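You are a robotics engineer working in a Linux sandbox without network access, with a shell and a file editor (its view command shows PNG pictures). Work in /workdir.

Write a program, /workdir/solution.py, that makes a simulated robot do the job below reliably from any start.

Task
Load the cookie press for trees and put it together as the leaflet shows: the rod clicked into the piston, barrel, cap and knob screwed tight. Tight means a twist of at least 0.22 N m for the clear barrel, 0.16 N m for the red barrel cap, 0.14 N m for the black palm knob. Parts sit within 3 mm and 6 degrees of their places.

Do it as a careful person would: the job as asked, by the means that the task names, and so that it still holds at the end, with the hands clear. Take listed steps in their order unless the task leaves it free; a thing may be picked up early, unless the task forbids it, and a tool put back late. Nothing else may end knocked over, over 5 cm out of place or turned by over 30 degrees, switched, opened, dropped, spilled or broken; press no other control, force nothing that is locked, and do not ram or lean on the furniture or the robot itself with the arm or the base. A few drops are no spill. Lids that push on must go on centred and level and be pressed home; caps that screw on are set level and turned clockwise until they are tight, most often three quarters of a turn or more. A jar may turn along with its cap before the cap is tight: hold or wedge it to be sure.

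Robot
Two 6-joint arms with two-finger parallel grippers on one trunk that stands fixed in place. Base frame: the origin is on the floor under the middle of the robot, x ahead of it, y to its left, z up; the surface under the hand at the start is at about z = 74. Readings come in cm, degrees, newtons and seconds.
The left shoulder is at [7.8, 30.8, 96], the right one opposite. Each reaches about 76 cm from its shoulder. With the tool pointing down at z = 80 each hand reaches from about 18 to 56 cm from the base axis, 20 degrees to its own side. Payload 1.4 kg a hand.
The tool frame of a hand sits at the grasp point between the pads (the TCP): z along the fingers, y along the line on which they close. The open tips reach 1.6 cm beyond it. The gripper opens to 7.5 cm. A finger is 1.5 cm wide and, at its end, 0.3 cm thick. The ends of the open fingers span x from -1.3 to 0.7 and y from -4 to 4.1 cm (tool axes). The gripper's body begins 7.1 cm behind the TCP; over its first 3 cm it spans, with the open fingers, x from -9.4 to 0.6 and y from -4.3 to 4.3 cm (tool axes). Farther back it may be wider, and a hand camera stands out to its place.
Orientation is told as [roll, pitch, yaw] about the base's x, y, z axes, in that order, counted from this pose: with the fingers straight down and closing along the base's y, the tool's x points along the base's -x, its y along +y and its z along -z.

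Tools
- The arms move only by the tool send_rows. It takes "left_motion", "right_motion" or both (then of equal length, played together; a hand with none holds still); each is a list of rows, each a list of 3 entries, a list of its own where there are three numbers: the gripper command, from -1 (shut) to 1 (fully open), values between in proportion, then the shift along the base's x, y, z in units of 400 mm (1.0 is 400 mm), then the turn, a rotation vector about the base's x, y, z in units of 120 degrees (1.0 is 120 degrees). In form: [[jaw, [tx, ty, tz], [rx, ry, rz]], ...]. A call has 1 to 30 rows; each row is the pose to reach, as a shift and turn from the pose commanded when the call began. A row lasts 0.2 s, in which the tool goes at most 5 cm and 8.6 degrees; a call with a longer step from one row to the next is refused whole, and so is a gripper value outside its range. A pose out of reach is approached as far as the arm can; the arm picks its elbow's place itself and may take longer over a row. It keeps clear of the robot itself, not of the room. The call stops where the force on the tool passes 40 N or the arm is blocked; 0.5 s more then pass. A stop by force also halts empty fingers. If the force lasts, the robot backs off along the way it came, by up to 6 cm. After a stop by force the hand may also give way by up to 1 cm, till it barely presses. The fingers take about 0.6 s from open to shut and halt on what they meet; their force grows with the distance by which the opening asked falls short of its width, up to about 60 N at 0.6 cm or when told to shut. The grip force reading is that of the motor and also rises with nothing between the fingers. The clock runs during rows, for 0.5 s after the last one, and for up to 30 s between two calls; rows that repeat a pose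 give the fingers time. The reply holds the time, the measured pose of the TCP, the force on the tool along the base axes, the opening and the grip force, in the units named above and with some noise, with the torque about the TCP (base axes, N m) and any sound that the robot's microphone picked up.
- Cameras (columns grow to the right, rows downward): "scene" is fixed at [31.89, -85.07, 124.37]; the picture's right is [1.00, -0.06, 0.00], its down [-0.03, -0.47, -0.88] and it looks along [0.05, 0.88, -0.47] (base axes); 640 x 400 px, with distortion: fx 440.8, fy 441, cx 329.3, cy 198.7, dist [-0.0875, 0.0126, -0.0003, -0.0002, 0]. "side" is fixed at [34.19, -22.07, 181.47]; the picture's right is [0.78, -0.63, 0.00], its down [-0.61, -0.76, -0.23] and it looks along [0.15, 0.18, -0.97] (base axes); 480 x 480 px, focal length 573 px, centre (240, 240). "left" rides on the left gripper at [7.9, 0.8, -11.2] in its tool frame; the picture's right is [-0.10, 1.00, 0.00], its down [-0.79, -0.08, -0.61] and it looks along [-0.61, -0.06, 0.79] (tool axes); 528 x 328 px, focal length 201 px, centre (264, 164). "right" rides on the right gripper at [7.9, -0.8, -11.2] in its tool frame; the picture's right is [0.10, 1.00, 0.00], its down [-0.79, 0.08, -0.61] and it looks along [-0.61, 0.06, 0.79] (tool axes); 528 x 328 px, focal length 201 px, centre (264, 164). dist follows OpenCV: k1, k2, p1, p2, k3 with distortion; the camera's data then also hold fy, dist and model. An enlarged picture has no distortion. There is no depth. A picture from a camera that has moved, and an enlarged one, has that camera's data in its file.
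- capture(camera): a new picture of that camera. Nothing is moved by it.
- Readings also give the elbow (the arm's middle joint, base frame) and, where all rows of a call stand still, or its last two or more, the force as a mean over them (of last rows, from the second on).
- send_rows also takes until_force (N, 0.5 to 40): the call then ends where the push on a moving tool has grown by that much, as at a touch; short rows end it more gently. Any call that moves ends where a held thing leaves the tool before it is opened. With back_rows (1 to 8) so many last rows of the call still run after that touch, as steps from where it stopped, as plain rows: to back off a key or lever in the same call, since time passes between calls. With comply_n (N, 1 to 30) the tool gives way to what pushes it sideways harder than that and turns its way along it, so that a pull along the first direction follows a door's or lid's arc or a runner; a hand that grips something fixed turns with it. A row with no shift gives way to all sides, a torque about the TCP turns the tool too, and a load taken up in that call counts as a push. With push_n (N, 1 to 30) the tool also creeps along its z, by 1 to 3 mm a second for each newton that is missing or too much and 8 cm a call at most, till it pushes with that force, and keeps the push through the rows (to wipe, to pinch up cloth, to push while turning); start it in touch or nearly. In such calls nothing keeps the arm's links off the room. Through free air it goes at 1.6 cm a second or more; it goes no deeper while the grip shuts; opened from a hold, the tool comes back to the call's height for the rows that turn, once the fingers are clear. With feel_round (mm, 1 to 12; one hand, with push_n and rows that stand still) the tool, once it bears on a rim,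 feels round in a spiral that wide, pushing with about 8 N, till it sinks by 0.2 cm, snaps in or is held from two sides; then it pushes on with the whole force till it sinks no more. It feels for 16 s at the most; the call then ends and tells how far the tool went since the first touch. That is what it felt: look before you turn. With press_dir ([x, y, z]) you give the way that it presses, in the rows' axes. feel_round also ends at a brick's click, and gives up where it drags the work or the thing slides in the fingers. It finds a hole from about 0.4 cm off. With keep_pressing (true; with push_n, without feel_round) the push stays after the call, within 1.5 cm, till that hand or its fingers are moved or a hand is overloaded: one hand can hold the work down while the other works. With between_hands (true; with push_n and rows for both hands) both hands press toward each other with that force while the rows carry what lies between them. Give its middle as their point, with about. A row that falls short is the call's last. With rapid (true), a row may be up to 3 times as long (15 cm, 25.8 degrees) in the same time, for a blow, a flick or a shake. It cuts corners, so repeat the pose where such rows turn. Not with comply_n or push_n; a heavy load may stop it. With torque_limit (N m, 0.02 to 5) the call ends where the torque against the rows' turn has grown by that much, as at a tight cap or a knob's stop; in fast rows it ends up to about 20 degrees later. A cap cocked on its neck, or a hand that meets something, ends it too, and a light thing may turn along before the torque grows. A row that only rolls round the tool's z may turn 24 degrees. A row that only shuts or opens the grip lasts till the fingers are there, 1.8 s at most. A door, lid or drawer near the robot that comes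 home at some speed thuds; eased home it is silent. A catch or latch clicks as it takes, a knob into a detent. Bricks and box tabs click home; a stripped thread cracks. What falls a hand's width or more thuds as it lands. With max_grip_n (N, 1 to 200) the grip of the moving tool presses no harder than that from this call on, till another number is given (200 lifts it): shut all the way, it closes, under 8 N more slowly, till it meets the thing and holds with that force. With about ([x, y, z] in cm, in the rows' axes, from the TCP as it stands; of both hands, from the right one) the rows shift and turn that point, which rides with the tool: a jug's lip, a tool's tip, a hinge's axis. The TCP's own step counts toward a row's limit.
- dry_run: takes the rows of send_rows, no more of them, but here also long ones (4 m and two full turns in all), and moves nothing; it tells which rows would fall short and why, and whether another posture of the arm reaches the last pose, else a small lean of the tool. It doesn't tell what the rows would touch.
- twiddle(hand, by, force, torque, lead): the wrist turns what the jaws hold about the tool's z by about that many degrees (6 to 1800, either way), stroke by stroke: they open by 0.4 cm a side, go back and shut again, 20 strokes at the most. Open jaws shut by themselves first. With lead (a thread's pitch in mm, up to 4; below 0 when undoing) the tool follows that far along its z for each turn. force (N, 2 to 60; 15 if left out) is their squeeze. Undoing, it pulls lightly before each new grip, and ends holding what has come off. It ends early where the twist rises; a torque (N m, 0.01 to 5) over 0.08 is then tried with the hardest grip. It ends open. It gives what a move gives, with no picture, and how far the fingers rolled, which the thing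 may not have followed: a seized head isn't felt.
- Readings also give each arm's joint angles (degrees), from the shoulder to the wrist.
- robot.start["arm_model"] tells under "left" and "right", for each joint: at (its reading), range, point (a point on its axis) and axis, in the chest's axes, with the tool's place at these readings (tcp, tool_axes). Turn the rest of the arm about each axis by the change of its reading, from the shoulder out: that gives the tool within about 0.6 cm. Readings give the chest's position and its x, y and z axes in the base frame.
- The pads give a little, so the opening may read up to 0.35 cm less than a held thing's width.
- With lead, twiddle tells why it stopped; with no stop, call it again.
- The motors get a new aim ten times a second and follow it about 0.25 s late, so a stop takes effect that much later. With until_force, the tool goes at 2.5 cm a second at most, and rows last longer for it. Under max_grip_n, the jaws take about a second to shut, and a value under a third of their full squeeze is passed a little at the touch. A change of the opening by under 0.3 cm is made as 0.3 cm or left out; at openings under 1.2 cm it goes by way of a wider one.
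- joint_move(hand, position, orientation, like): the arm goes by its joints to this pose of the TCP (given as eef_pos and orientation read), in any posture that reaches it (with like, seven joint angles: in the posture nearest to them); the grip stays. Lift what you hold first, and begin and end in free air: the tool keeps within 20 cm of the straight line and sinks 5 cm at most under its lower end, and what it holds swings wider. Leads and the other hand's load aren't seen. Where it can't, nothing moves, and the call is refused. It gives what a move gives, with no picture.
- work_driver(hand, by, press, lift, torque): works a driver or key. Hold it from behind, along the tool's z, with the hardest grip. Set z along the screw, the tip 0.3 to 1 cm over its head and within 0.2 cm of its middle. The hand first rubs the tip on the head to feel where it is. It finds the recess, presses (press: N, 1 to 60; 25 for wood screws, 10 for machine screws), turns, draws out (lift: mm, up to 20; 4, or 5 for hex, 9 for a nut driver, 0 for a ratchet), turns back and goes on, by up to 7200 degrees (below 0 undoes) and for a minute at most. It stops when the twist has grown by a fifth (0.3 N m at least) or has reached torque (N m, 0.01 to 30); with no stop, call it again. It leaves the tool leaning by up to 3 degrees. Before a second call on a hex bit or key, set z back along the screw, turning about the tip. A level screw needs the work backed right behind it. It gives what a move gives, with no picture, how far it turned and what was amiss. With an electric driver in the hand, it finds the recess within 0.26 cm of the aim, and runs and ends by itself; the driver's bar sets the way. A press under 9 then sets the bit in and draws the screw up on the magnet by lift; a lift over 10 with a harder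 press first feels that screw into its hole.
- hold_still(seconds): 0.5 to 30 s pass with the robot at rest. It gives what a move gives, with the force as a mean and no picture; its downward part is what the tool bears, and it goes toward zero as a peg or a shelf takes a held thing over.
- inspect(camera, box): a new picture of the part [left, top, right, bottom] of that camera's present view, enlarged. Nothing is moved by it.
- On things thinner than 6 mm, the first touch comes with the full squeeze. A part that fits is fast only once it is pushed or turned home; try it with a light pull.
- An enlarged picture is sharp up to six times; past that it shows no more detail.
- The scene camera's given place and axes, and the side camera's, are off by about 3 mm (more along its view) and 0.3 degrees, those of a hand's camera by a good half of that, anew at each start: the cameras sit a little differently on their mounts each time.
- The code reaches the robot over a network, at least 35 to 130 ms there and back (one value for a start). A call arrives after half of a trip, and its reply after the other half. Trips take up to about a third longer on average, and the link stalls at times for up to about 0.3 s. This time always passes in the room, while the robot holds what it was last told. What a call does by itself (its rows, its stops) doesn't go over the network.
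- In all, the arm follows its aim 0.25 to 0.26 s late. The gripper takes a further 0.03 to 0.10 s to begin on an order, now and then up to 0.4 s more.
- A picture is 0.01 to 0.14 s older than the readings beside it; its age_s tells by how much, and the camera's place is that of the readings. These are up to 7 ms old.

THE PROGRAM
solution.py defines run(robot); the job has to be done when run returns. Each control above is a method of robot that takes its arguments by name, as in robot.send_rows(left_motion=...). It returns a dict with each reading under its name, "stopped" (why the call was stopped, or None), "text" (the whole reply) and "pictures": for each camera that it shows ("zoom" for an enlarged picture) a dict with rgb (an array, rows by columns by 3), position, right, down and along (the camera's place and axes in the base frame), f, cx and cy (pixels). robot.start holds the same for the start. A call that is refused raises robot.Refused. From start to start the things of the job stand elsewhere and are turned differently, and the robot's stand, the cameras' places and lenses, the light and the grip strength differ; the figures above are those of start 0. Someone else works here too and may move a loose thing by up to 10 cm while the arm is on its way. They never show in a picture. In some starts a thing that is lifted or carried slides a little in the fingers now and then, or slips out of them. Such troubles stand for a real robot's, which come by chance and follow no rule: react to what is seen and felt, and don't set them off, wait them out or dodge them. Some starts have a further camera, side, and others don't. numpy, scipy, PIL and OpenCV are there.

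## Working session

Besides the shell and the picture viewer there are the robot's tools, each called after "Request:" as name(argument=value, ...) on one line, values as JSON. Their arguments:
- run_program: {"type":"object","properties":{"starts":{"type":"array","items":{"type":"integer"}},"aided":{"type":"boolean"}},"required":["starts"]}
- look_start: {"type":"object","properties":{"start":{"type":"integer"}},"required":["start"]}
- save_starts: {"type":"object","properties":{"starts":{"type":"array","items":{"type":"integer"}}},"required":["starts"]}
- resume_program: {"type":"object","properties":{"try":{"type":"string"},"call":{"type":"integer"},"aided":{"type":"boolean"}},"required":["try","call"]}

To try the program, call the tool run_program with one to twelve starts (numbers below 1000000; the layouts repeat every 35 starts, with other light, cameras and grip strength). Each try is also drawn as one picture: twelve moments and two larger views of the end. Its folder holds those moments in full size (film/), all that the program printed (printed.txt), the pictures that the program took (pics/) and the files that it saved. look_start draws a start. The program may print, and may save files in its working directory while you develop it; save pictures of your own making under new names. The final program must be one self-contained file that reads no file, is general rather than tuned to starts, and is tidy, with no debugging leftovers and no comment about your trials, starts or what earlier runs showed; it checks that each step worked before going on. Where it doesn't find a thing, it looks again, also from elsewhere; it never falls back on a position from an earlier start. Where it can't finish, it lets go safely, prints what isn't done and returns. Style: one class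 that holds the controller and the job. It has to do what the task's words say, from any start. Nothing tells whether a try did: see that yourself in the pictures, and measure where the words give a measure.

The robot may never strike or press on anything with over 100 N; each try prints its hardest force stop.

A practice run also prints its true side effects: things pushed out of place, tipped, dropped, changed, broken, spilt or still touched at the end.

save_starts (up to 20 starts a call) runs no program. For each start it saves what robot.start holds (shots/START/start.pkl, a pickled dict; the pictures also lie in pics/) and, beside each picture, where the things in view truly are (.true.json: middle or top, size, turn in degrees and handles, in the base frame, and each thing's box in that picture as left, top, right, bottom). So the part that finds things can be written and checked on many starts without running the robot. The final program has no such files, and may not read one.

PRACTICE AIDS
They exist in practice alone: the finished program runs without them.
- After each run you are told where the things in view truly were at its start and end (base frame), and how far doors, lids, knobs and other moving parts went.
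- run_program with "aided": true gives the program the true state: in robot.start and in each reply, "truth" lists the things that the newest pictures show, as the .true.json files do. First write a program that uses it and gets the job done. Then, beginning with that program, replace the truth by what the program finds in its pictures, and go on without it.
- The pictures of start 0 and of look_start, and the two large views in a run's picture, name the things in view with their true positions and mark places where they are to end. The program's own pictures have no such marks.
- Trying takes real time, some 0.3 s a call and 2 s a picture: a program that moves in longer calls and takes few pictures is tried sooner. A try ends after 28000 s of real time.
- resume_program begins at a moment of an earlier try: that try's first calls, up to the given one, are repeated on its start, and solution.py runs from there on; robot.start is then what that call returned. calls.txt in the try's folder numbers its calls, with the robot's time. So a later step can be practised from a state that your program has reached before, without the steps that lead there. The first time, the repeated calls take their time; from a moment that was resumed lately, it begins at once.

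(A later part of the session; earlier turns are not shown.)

Request:
run_program(starts=[42,43,44,45,46,47,48,49])

```text
start 42: the program ran to its end; ended at 1072 s after 826 calls; force stops 0; side effects: none; picture: runs/048_start42/film.png
truly, at the start (base frame, cm): foot ring middle [32.4, -3.1, 75.3], turned -176.0 degrees; green tree disc middle [39.4, 35.6, 76.3], turned -88.0 degrees; dough log middle [66.4, 17.6, 77.8], turned 92.0 degrees; white piston middle [55.9, 14.6, 75.1], turned 139.0 degrees; orange stop collar middle [45.7, -11.2, 75.2], turned -46.0 degrees; clear barrel middle [35.3, 9.3, 76.6], turned 90.0 degrees; steel rod middle [55.0, -7.0, 80.1], turned -90.0 degrees; red barrel cap middle [53.8, 0.1, 75.0], turned 90.0 degrees; black palm knob middle [46.9, -27.9, 75.4], turned 167.0 degrees; yellow star disc middle [39.0, 44.5, 76.3], turned -90.0 degrees; pink heart disc middle [39.0, 27.5, 76.3], turned -90.0 degrees; white coaster middle [54.0, 40.0, 74.3], turned -90.0 degrees
truly, at the end (base frame, cm): foot ring middle [30.4, -5.2, 75.3], turned -162.0 degrees; green tree disc middle [30.3, -5.2, 75.3], turned 143.0 degrees; dough log middle [30.4, -5.0, 79.3], turned 30.0 degrees; white piston middle [30.4, -5.2, 84.2], turned 80.0 degrees; orange stop collar middle [30.4, -5.2, 87.6], turned -23.0 degrees; clear barrel middle [30.4, -5.2, 80.5], turned 66.0 degrees; steel rod middle [30.4, -5.2, 89.4], turned -93.0 degrees; red barrel cap middle [30.4, -5.2, 85.4], turned -142.0 degrees; black palm knob middle [30.4, -5.2, 95.2], turned -162.0 degrees; yellow star disc middle [39.0, 44.5, 76.3], turned -90.0 degrees; pink heart disc middle [39.0, 27.5, 76.3], turned -90.0 degrees; white coaster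 middle [54.0, 40.0, 74.3], turned -90.0 degrees
Trouble with 'stand the foot ring up': the ring has been moved
Trouble with 'stand the foot ring up': the ring has been moved
The cookie press is ready.

start 43: the program ran to its end; ended at 958 s after 722 calls; force stops 0; side effects: none; picture: runs/048_start43/film.png
truly, at the start (base frame, cm): foot ring middle [56.2, -2.9, 75.3], turned 136.0 degrees; green tree disc middle [33.6, 20.5, 76.3], turned -91.0 degrees; dough log middle [42.6, 2.9, 77.8], turned 46.0 degrees; white piston middle [30.8, -6.4, 75.1], turned -166.0 degrees; orange stop collar middle [24.9, -9.8, 75.2], turned -95.0 degrees; clear barrel middle [52.6, 10.0, 76.6], turned 148.0 degrees; steel rod middle [50.0, -22.0, 80.1], turned -90.0 degrees; red barrel cap middle [43.6, -6.8, 75.0], turned -3.0 degrees; black palm knob middle [38.3, -14.7, 75.4], turned 167.0 degrees; pink heart disc middle [34.0, 12.5, 76.3], turned -90.0 degrees; yellow star disc middle [34.0, 29.5, 76.3], turned -90.0 degrees; white coaster middle [49.0, 25.0, 74.3], turned -90.0 degrees
truly, at the end (base frame, cm): foot ring middle [29.7, 1.8, 75.3], turned 120.0 degrees; green tree disc middle [29.7, 1.8, 75.3], turned -157.0 degrees; dough log middle [29.7, 1.7, 79.3], turned 10.0 degrees; white piston middle [29.6, 1.8, 84.2], turned 159.0 degrees; orange stop collar middle [29.6, 1.8, 87.6], turned -58.0 degrees; clear barrel middle [29.7, 1.8, 80.5], turned -169.0 degrees; steel rod middle [29.6, 1.8, 89.4], turned -93.0 degrees; red barrel cap middle [29.7, 1.8, 85.4], turned -41.0 degrees; black palm knob middle [29.6, 1.8, 95.2], turned 169.0 degrees; yellow star disc middle [34.0, 29.5, 76.3], turned -90.0 degrees; pink heart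 disc middle [34.0, 12.5, 76.3], turned -90.0 degrees; white coaster middle [49.0, 25.0, 74.3], turned -90.0 degrees
The cookie press is ready.

start 44: the program ran to its end; ended at 1116 s after 827 calls; force stops 0; side effects: none; picture: runs/048_start44/film.png
truly, at the start (base frame, cm): foot ring middle [35.1, 4.6, 75.3], turned -171.0 degrees; green tree disc middle [44.0, 21.0, 76.3], turned -90.0 degrees; dough log middle [70.1, 20.9, 77.8], turned -11.0 degrees; white piston middle [38.3, -10.1, 75.1], turned 49.0 degrees; orange stop collar middle [52.3, -22.9, 75.2], turned 105.0 degrees; clear barrel middle [56.0, -4.7, 76.6], turned -80.0 degrees; steel rod middle [60.0, -22.0, 80.1], turned -90.0 degrees; red barrel cap middle [60.2, -35.9, 75.0], turned -54.0 degrees; black palm knob middle [42.9, -52.1, 75.4], turned 81.0 degrees; pink heart disc middle [44.0, 12.5, 76.3], turned -90.0 degrees; yellow star disc middle [44.0, 29.5, 76.3], turned -90.0 degrees; white coaster middle [59.0, 25.0, 74.3], turned -90.0 degrees
truly, at the end (base frame, cm): foot ring middle [35.0, 2.5, 75.3], turned 141.0 degrees; green tree disc middle [35.0, 2.5, 75.3], turned -169.0 degrees; dough log middle [35.1, 2.5, 79.3], turned -61.0 degrees; white piston middle [35.0, 2.5, 84.2], turned 36.0 degrees; orange stop collar middle [35.0, 2.5, 87.6], turned 135.0 degrees; clear barrel middle [35.0, 2.5, 80.5], turned 161.0 degrees; steel rod middle [35.0, 2.5, 89.4], turned -85.0 degrees; red barrel cap middle [35.0, 2.5, 85.4], turned -134.0 degrees; black palm knob middle [35.0, 2.5, 95.2], turned 131.0 degrees; yellow star disc middle [44.0, 29.5, 76.3], turned -90.0 degrees; pink heart disc middle [44.0, 12.5, 76.3], turned -90.0 degrees
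The cookie press is ready.

start 45: the program ran to its end; ended at 1213 s after 938 calls; force stops 0; side effects: none; picture: runs/048_start45/film.png
truly, at the start (base frame, cm): foot ring middle [33.1, -23.3, 75.3], turned -12.0 degrees; green tree disc middle [34.0, 21.0, 76.3], turned -90.0 degrees; dough log middle [49.7, 3.1, 77.8], turned 87.0 degrees; white piston middle [56.0, -19.9, 75.1], turned -172.0 degrees; orange stop collar middle [45.2, -44.4, 75.2], turned -164.0 degrees; clear barrel middle [36.5, 2.0, 76.6], turned -1.0 degrees; steel rod middle [50.0, -22.0, 80.1], turned -90.0 degrees; red barrel cap middle [34.9, -39.3, 75.0], turned 15.0 degrees; black palm knob middle [45.9, -27.9, 75.4], turned -55.0 degrees; yellow star disc middle [34.0, 29.5, 76.3], turned -90.0 degrees; white coaster middle [49.0, 25.0, 74.3], turned -90.0 degrees; pink heart disc middle [34.0, 12.5, 76.3], turned -90.0 degrees
truly, at the end (base frame, cm): foot ring middle [26.4, -10.6, 75.3], turned -52.0 degrees; green tree disc middle [26.5, -10.6, 75.3], turned 107.0 degrees; dough log middle [26.5, -10.6, 79.3], turned 71.0 degrees; white piston middle [26.4, -10.5, 84.2], turned -154.0 degrees; orange stop collar middle [26.4, -10.6, 87.6], turned -103.0 degrees; clear barrel middle [26.4, -10.6, 80.5], turned -144.0 degrees; steel rod middle [26.4, -10.5, 89.4], turned -87.0 degrees; red barrel cap middle [26.4, -10.6, 85.4], turned -56.0 degrees; black palm knob middle [26.4, -10.5, 95.2], turned -58.0 degrees; yellow star disc middle [34.0, 29.5, 76.3], turned -90.0 degrees; pink heart disc middle [34.0, 12.5, 76.3], turned -90.0 degrees; white coaster middle [49.0, 25.0, 74.3], turned -90.0 degrees
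Trouble with 'screw the barrel tight': the barrel is the wrong way up
Trouble with 'screw the knob tight': the left hand can't turn round the knob
Trouble with 'screw the knob tight': the left hand can't turn round the knob
The cookie press is ready.

start 46: the program ran to its end; ended at 318 s after 280 calls; force stops 3, the hardest at 45 N; side effects: none; picture: runs/048_start46/film.png
truly, at the start (base frame, cm): foot ring middle [41.4, 3.1, 75.3], turned -178.0 degrees; green tree disc middle [28.9, 20.8, 76.3], turned -90.0 degrees; dough log middle [45.9, 18.2, 78.5], turned 62.0 degrees; white piston middle [34.4, -27.9, 75.1], turned 119.0 degrees; orange stop collar middle [35.5, -36.8, 75.2], turned -84.0 degrees; clear barrel middle [29.9, -8.1, 76.6], turned -48.0 degrees; steel rod middle [45.0, -22.0, 80.1], turned -90.0 degrees; red barrel cap middle [22.1, -23.0, 75.0], turned 47.0 degrees; black palm knob middle [46.2, -16.9, 75.4], turned 94.0 degrees; pink heart disc middle [29.0, 12.5, 76.3], turned -90.0 degrees; yellow star disc middle [29.0, 29.5, 76.3], turned -90.0 degrees; white coaster middle [46.4, 20.9, 74.3], turned -97.0 degrees
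truly, at the end (base frame, cm): foot ring middle [28.7, -1.7, 75.3], turned -116.0 degrees; green tree disc middle [28.7, -1.7, 75.3], turned -75.0 degrees; dough log middle [45.9, 18.2, 78.5], turned 62.0 degrees; white piston middle [34.4, -27.9, 75.1], turned 119.0 degrees; orange stop collar middle [35.5, -36.8, 75.2], turned -84.0 degrees; clear barrel middle [28.7, -1.7, 81.1], turned -104.0 degrees; steel rod middle [45.0, -22.0, 80.1], turned -90.0 degrees; red barrel cap middle [22.1, -23.0, 75.0], turned 47.0 degrees; black palm knob middle [46.2, -16.9, 75.4], turned 94.0 degrees; yellow star disc middle [29.0, 29.5, 76.3], turned -90.0 degrees; pink heart disc middle [29.0, 12.5, 76.3], turned -90.0 degrees; white coaster middle [46.4, 20.9, 74.3], turned -97.0 degrees
Trouble with 'screw the barrel tight': the barrel does not go in
Trouble with 'screw the barrel tight': the ring is not where it was
Trouble with 'screw the barrel tight': the right arm finds no free way
Trouble with 'screw the barrel tight': the ring has been moved
Trouble with 'screw the barrel tight': the ring has been moved
Trouble with 'screw the barrel tight': the barrel is not seen in the right hand
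Trouble with 'screw the barrel tight': the barrel is not seen in the right hand
Trouble with 'screw the barrel tight': the barrel is not seen in the right hand
Trouble with 'clear the hands': the barrel is not seen in the right hand
Not done: screw the barrel tight; load the dough; put the piston in; click the rod into the piston; screw the cap tight; slide the collar on; screw the knob tight

start 47: the program ran to its end; ended at 635 s after 543 calls; force stops 0; side effects: none; picture: runs/048_start47/film.png
truly, at the start (base frame, cm): foot ring middle [41.6, -1.7, 75.3], turned 114.0 degrees; green tree disc middle [63.6, 15.6, 76.3], turned -135.0 degrees; dough log middle [64.2, 28.1, 77.8], turned -65.0 degrees; white piston middle [58.8, -14.3, 75.1], turned 36.0 degrees; orange stop collar middle [40.8, -27.1, 75.2], turned 139.0 degrees; clear barrel middle [70.6, -4.3, 76.6], turned -82.0 degrees; steel rod middle [44.5, -26.2, 80.1], turned -135.0 degrees; red barrel cap middle [27.1, -32.4, 75.0], turned 151.0 degrees; black palm knob middle [29.8, -11.7, 75.4], turned 10.0 degrees
truly, at the end (base frame, cm): foot ring middle [33.9, -0.7, 75.3], turned 51.0 degrees; green tree disc middle [33.8, -0.6, 75.3], turned 154.0 degrees; dough log middle [34.0, -0.6, 79.3], turned -115.0 degrees; white piston middle [33.9, -0.6, 84.2], turned 59.0 degrees; orange stop collar middle [40.8, -27.1, 75.2], turned 139.0 degrees; clear barrel middle [33.9, -0.7, 80.5], turned 145.0 degrees; steel rod middle [33.9, -0.6, 89.4], turned -93.0 degrees; red barrel cap middle [33.9, -0.7, 86.0], turned -38.0 degrees; black palm knob middle [29.8, -11.7, 75.4], turned 10.0 degrees
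Trouble with 'screw the barrel tight': the left arm finds no free way
Trouble with 'screw the barrel tight': the barrel is the wrong way up
Trouble with 'screw the cap tight': the hands have no room to turn the cap
Trouble with 'screw the cap tight': the hands have no room to turn the cap
Trouble with 'screw the cap tight': the hands have no room to turn the cap
Trouble with 'screw the cap tight': the hands have no room to turn the cap
Trouble with 'screw the cap tight': the hands have no room to turn the cap
Trouble with 'screw the cap tight': the hands have no room to turn the cap
Trouble with 'screw the cap tight': the hands have no room to turn the cap
Trouble with 'screw the cap tight': the hands have no room to turn the cap
Not done: screw the cap tight; slide the collar on; screw the knob tight

start 48: the program ran to its end; ended at 976 s after 749 calls; force stops 0; side effects: none; picture: runs/048_start48/film.png
truly, at the start (base frame, cm): foot ring middle [39.6, -7.9, 75.3], turned 87.0 degrees; green tree disc middle [34.0, 20.5, 76.3], turned -87.0 degrees; dough log middle [63.2, 22.4, 77.8], turned -72.0 degrees; white piston middle [27.9, 2.6, 75.1], turned -22.0 degrees; orange stop collar middle [30.3, -38.7, 75.2], turned 109.0 degrees; clear barrel middle [50.2, 7.5, 76.6], turned -179.0 degrees; steel rod middle [50.0, -22.0, 80.1], turned -90.0 degrees; red barrel cap middle [46.4, -29.7, 75.0], turned -117.0 degrees; black palm knob middle [52.8, -14.3, 75.4], turned 23.0 degrees; pink heart disc middle [34.0, 12.5, 76.3], turned -90.0 degrees; yellow star disc middle [34.0, 29.5, 76.3], turned -90.0 degrees; white coaster middle [49.0, 25.0, 74.3], turned -90.0 degrees; leaflet middle [75.8, -17.4, 87.3], turned -89.0 degrees
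truly, at the end (base frame, cm): foot ring middle [29.8, -8.1, 75.3], turned 54.0 degrees; green tree disc middle [29.8, -8.1, 75.3], turned 178.0 degrees; dough log middle [29.8, -8.0, 79.3], turned -143.0 degrees; white piston middle [29.8, -8.1, 84.2], turned -46.0 degrees; orange stop collar middle [29.9, -8.1, 87.6], turned -153.0 degrees; clear barrel middle [29.8, -8.1, 80.5], turned -17.0 degrees; steel rod middle [29.8, -8.1, 89.4], turned -78.0 degrees; red barrel cap middle [29.8, -8.1, 85.4], turned -157.0 degrees; black palm knob middle [29.8, -8.1, 95.2], turned 42.0 degrees; yellow star disc middle [34.0, 29.5, 76.3], turned -90.0 degrees; pink heart disc middle [34.0, 12.5, 76.3], turned -90.0 degrees; white coaster middle [49.0, 25.0, 74.3], turned -90.0 degrees
The cookie press is ready.

start 49: the program ran to its end; ended at 991 s after 727 calls; force stops 0; side effects: none; picture: runs/048_start49/film.png
truly, at the start (base frame, cm): foot ring middle [39.3, -13.5, 75.3], turned 17.0 degrees; green tree disc middle [39.5, 20.9, 76.3], turned -91.0 degrees; dough log middle [62.4, 27.5, 76.1], turned -73.0 degrees; white piston middle [37.9, -35.5, 75.1], turned -34.0 degrees; orange stop collar middle [49.2, -24.4, 75.2], turned 64.0 degrees; clear barrel middle [51.4, -3.4, 76.6], turned 164.0 degrees; steel rod middle [55.0, -22.0, 80.1], turned -90.0 degrees; red barrel cap middle [58.6, -38.3, 75.0], turned 90.0 degrees; black palm knob middle [59.5, -30.6, 75.4], turned 55.0 degrees; pink heart disc middle [39.0, 12.5, 76.3], turned -90.0 degrees; yellow star disc middle [39.0, 29.5, 76.3], turned -90.0 degrees; white coaster middle [51.8, 24.8, 74.3], turned -61.0 degrees
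truly, at the end (base frame, cm): foot ring middle [31.2, -4.7, 75.3], turned -22.0 degrees; green tree disc middle [31.2, -4.7, 75.3], turned 169.0 degrees; dough log middle [31.0, -4.7, 79.3], turned -136.0 degrees; white piston middle [31.3, -4.7, 84.2], turned -14.0 degrees; orange stop collar middle [31.3, -4.7, 87.6], turned 121.0 degrees; clear barrel middle [31.2, -4.7, 80.5], turned -1.0 degrees; steel rod middle [31.3, -4.7, 89.4], turned -84.0 degrees; red barrel cap middle [31.2, -4.7, 85.4], turned -18.0 degrees; black palm knob middle [31.3, -4.7, 95.2], turned 96.0 degrees; yellow star disc middle [39.0, 29.5, 76.3], turned -90.0 degrees; pink heart disc middle [39.0, 12.5, 76.3], turned -90.0 degrees; white coaster middle [51.8, 24.8, 74.3], turned -61.0 degrees
The cookie press is ready.
```

```bash
cd /workdir; ./ev 048 "" 210 24 | grep -v "^CHECKPOINT"; for k in 42 43 44 45 48 49; do grep STEP runs/048_start$k/log.txt | tail -1; done
```

```text
== 048_start42
FORGET ring lose
TROUBLE the ring has been moved | take:1550 < take:95 < fetch:1732 < fetch:119 < place_ring:2176
FORGET ring lose
TROUBLE the ring has been moved | take:1550 < take:95 < fetch:1732 < fetch:119 < place_ring:2176
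STALE left [-1.03  1.24 -1.92] [ 0.5 -1.2  0.1]
STALE left [-1.17  1.48 -2.22] [ 1.2 -0.1  2.9]
STALE left [-1.44  1.58 -2.54] [ 1.1 -2.3  1.7]
STALE left [-1.61  1.81 -2.81] [-1.6  2.3  6.3]
STALE left [-1.55  1.84 -2.8 ] [ 0.1 -0.7  5.7]
STALE left [-1.5  1.9 -2.8] [-0.2 -0.3  4.6]
STALE left [-1.49  1.9  -2.81] [-0.3 -0.4  4.5]
STALE left [-1.32  1.75 -2.39] [ 1.9 -1.9  0.4]
STALE left [-2.26  2.97 -4.09] [ 0.4 -1.7  7.3]
ENDS h 2.00 barrel c[32.13 -6.39 81.09] tilt 0.7
ENDS h 2.13 barrel c[32.15 -6.45 81.22] tilt 0.3
ENDS h 1.99 barrel c[31.87 -6.38 81.09] tilt 0.2
STALE right [-3.42 -3.33 -3.56] [-0.7 -0.3 11.1]
STALE right [-4.7  -4.54 -4.82] [-0.7 -0.7 19.4]
STALE right [-4.7  -4.54 -4.83] [ 0.2 -0.7 19. ]
END t1072 calls 826
== 048_start43
STALE right [-1.11 -0.94 -2.36] [-1.2 -1.3  2.6]
STALE right [-1.64 -2.68 -4.56] [ 0.3 -0.3  7.5]
ENDS h 2.01 barrel c[29.02  1.82 81.08] tilt 0.7
SHORT []
ENDS h 2.05 barrel c[29.19  1.9  81.11] tilt 0.4
ENDS h 1.93 barrel c[29.21  1.85 81.  ] tilt 0.3
END t958 calls 722
== 048_start44
STALE right [-2.38 -2.76 -4.22] [ 0.7 -0.5  7.3]
ENDS h 2.00 barrel c[35.02  1.81 81.04] tilt 0.7
ENDS h 2.13 barrel c[35.25  1.99 81.16] tilt 0.3
ENDS h 1.95 barrel c[35.32  2.02 80.99] tilt 0.2
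STALE right [-3.25 -3.49 -4.86] [-2.4 -2.8 11.4]
END t1116 calls 827
== 048_start45
ENDS h 1.50 barrel c[ 28.96 -10.23  80.54] tilt 0.5
TROUBLE the barrel is the wrong way up | mind_ends:2092 < mind_ends:106 < set_on_thread:2100 < screw_on:2136
ENDS h 2.12 barrel c[ 28.69 -10.42  81.18] tilt 1.1
ENDS h 2.07 barrel c[ 28.51 -10.43  81.14] tilt 0.3
ENDS h 1.93 barrel c[ 28.24 -10.28  81.01] tilt 0.2
SHORT []
TROUBLE the left hand can't turn round the knob | swivel:2005 < regrip:2008 < regrip:97 < run_down:2113 < screw_on:2148
SHORT []
TROUBLE the left hand can't turn round the knob | swivel:2005 < regrip:2008 < regrip:97 < run_down:2113 < screw_on:2148
SHORT []
END t1212 calls 938
== 048_start46
STALE right [-0.75 -0.96 -2.36] [-0.9 -0.5  3.3]
STALE right [-1.05 -1.37 -3.14] [-0.5  0.3  0.9]
STALE right [-1.32 -1.73 -3.9 ] [-0.4  0.6  3.3]
STALE right [-1.45 -2.19 -4.58] [0.9 1.1 4. ]
STALE right [-1.65 -2.59 -5.22] [-1.9  0.3  4.3]
STALE right [-1.18 -1.49 -3.44] [-0.3 -0.3  7.2]
STALE right [-1.08 -1.56 -3.48] [ 0.2 -0.2  4.8]
STALE right [-1.11 -1.74 -3.49] [1.4 1.4 3. ]
STALE right [-1.14 -1.71 -3.48] [1.8 0.9 3.2]
STALE right [-0.51 -0.94 -2.01] [0.7 1.1 1.6]
STALE right [-0.68 -1.35 -2.72] [ 0.7  0.4 -0.3]
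STALE right [-0.84 -1.63 -3.36] [-0.3 -0.2  4.1]
STALE right [-1.07 -1.49 -3.45] [ 1.1 -0.1  4. ]
STALE right [-1.11 -1.52 -3.42] [ 0.8 -0.1  3.7]
STALE right [-1.1  -1.57 -3.43] [2.5 1.3 2.2]
STALE right [-1.11 -1.55 -3.45] [2.9 1.  1.2]
STALE right [-1.03 -1.45 -3.39] [-0.2 -0.1  1. ]
STALE right [-1.08 -1.43 -3.37] [1.1 1.1 2.4]
STALE right [-1.09 -1.45 -3.32] [ 0.9 -0.2  3.7]
STALE right [-1.13 -1.49 -3.31] [1.8 1.1 3.4]
TROUBLE the barrel does not go in | insert:1827 < set_on_thread:2095 < screw_on:2136
FORGET ring lose
TROUBLE the ring is not where it was | check:1517 < insert:1819 < set_on_thread:2095 < screw_on:2136
SHORT ['stops so far: 1, the hardest at 40 N']
== 048_start47
STALE right [-2.44 -0.93 -4.62] [0.5 0.9 3.8]
SHORT []
TROUBLE the left arm finds no free way | travel:1268 < bring:1596 < set_down:1615 < set_down:104 < put_aside:1657 < fetch:1722 < fetch:119 < insert:1817 < set_on_thread:2095 < screw_on:2136
STALE left [-1.65  1.72 -2.8 ] [-1.9  1.6  4.9]
STALE left [-1.7   1.72 -2.82] [-0.2 -0.3  3.4]
STALE left [-1.15  1.25 -1.82] [1.1 0.  0.9]
STALE left [-2.55  2.55 -3.84] [0.  0.3 5.5]
ENDS h 1.43 barrel c[35.05 -0.69 80.43] tilt 0.3
TROUBLE the barrel is the wrong way up | mind_ends:2092 < mind_ends:106 < set_on_thread:2100 < screw_on:2136
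STALE left [-1.02  0.94 -2.22] [-0.4 -0.1  3.4]
STALE left [-1.23  1.2  -2.67] [ 0.1 -0.1  4.2]
STALE left [-1.47  1.53 -3.04] [ 0.8 -0.6  3. ]
STALE left [-1.42  1.51 -3.04] [ 0.6 -0.4  3.7]
STALE left [-1.29  1.35 -2.61] [ 1.2 -0.5  2.2]
STALE left [-2.32  2.44 -4.36] [ 1.9 -0.4  5.6]
ENDS h 1.99 barrel c[34.63 -0.16 80.98] tilt 0.7
ENDS h 2.17 barrel c[34.65 -0.14 81.16] tilt 0.2
ENDS h 1.93 barrel c[34.44 -0.35 80.93] tilt 0.0
TROUBLE the hands have no room to turn the cap | screw_on:2139
END t635 calls 543
== 048_start48
FORGET knob lose
STALE left [-0.43  1.07 -1.62] [ 0.  -0.1  1.6]
STALE left [-0.58  1.21 -1.88] [-1.3  0.1  2.2]
STALE left [-0.72  1.39 -2.15] [-1.8  0.4  1. ]
STALE left [-0.53  1.28 -2.07] [-0.9  0.3  3.4]
STALE left [-1.74  3.21 -4.82] [0.  0.4 7.4]
ENDS h 2.02 barrel c[28.86 -8.74 81.12] tilt 0.9
ENDS h 2.13 barrel c[28.82 -9.1  81.16] tilt 0.7
ENDS h 1.98 barrel c[28.89 -8.96 81.04] tilt 0.6
STALE right [-1.71 -2.51 -2.41] [2.5 2.  7. ]
STALE right [-1.78 -2.42 -2.37] [1.2 0.2 7.4]
END t976 calls 749
== 048_start49
STALE left [-2.34  2.82 -4.05] [-0.2  0.1  4.2]
ENDS h 2.03 barrel c[31.9  -4.08 81.14] tilt 0.9
ENDS h 2.11 barrel c[32.11 -4.32 81.2 ] tilt 0.1
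ENDS h 1.98 barrel c[32.1  -4.45 81.07] tilt 0.1
STALE right [-3.42 -3.43 -3.84] [ 1.5  1.5 11.6]
STALE right [-4.53 -4.63 -5.02] [ 0.  -1.2 18.7]
STALE right [-4.56 -4.62 -5.05] [-0.3  0.3 17.7]
END t991 calls 727
STEP 10 clear the hands t1064 wall 37
STEP 10 clear the hands t951 wall 33
STEP 10 clear the hands t1108 wall 38
STEP 10 clear the hands t1203 wall 43
STEP 10 clear the hands t970 wall 35
STEP 10 clear the hands t984 wall 35
```

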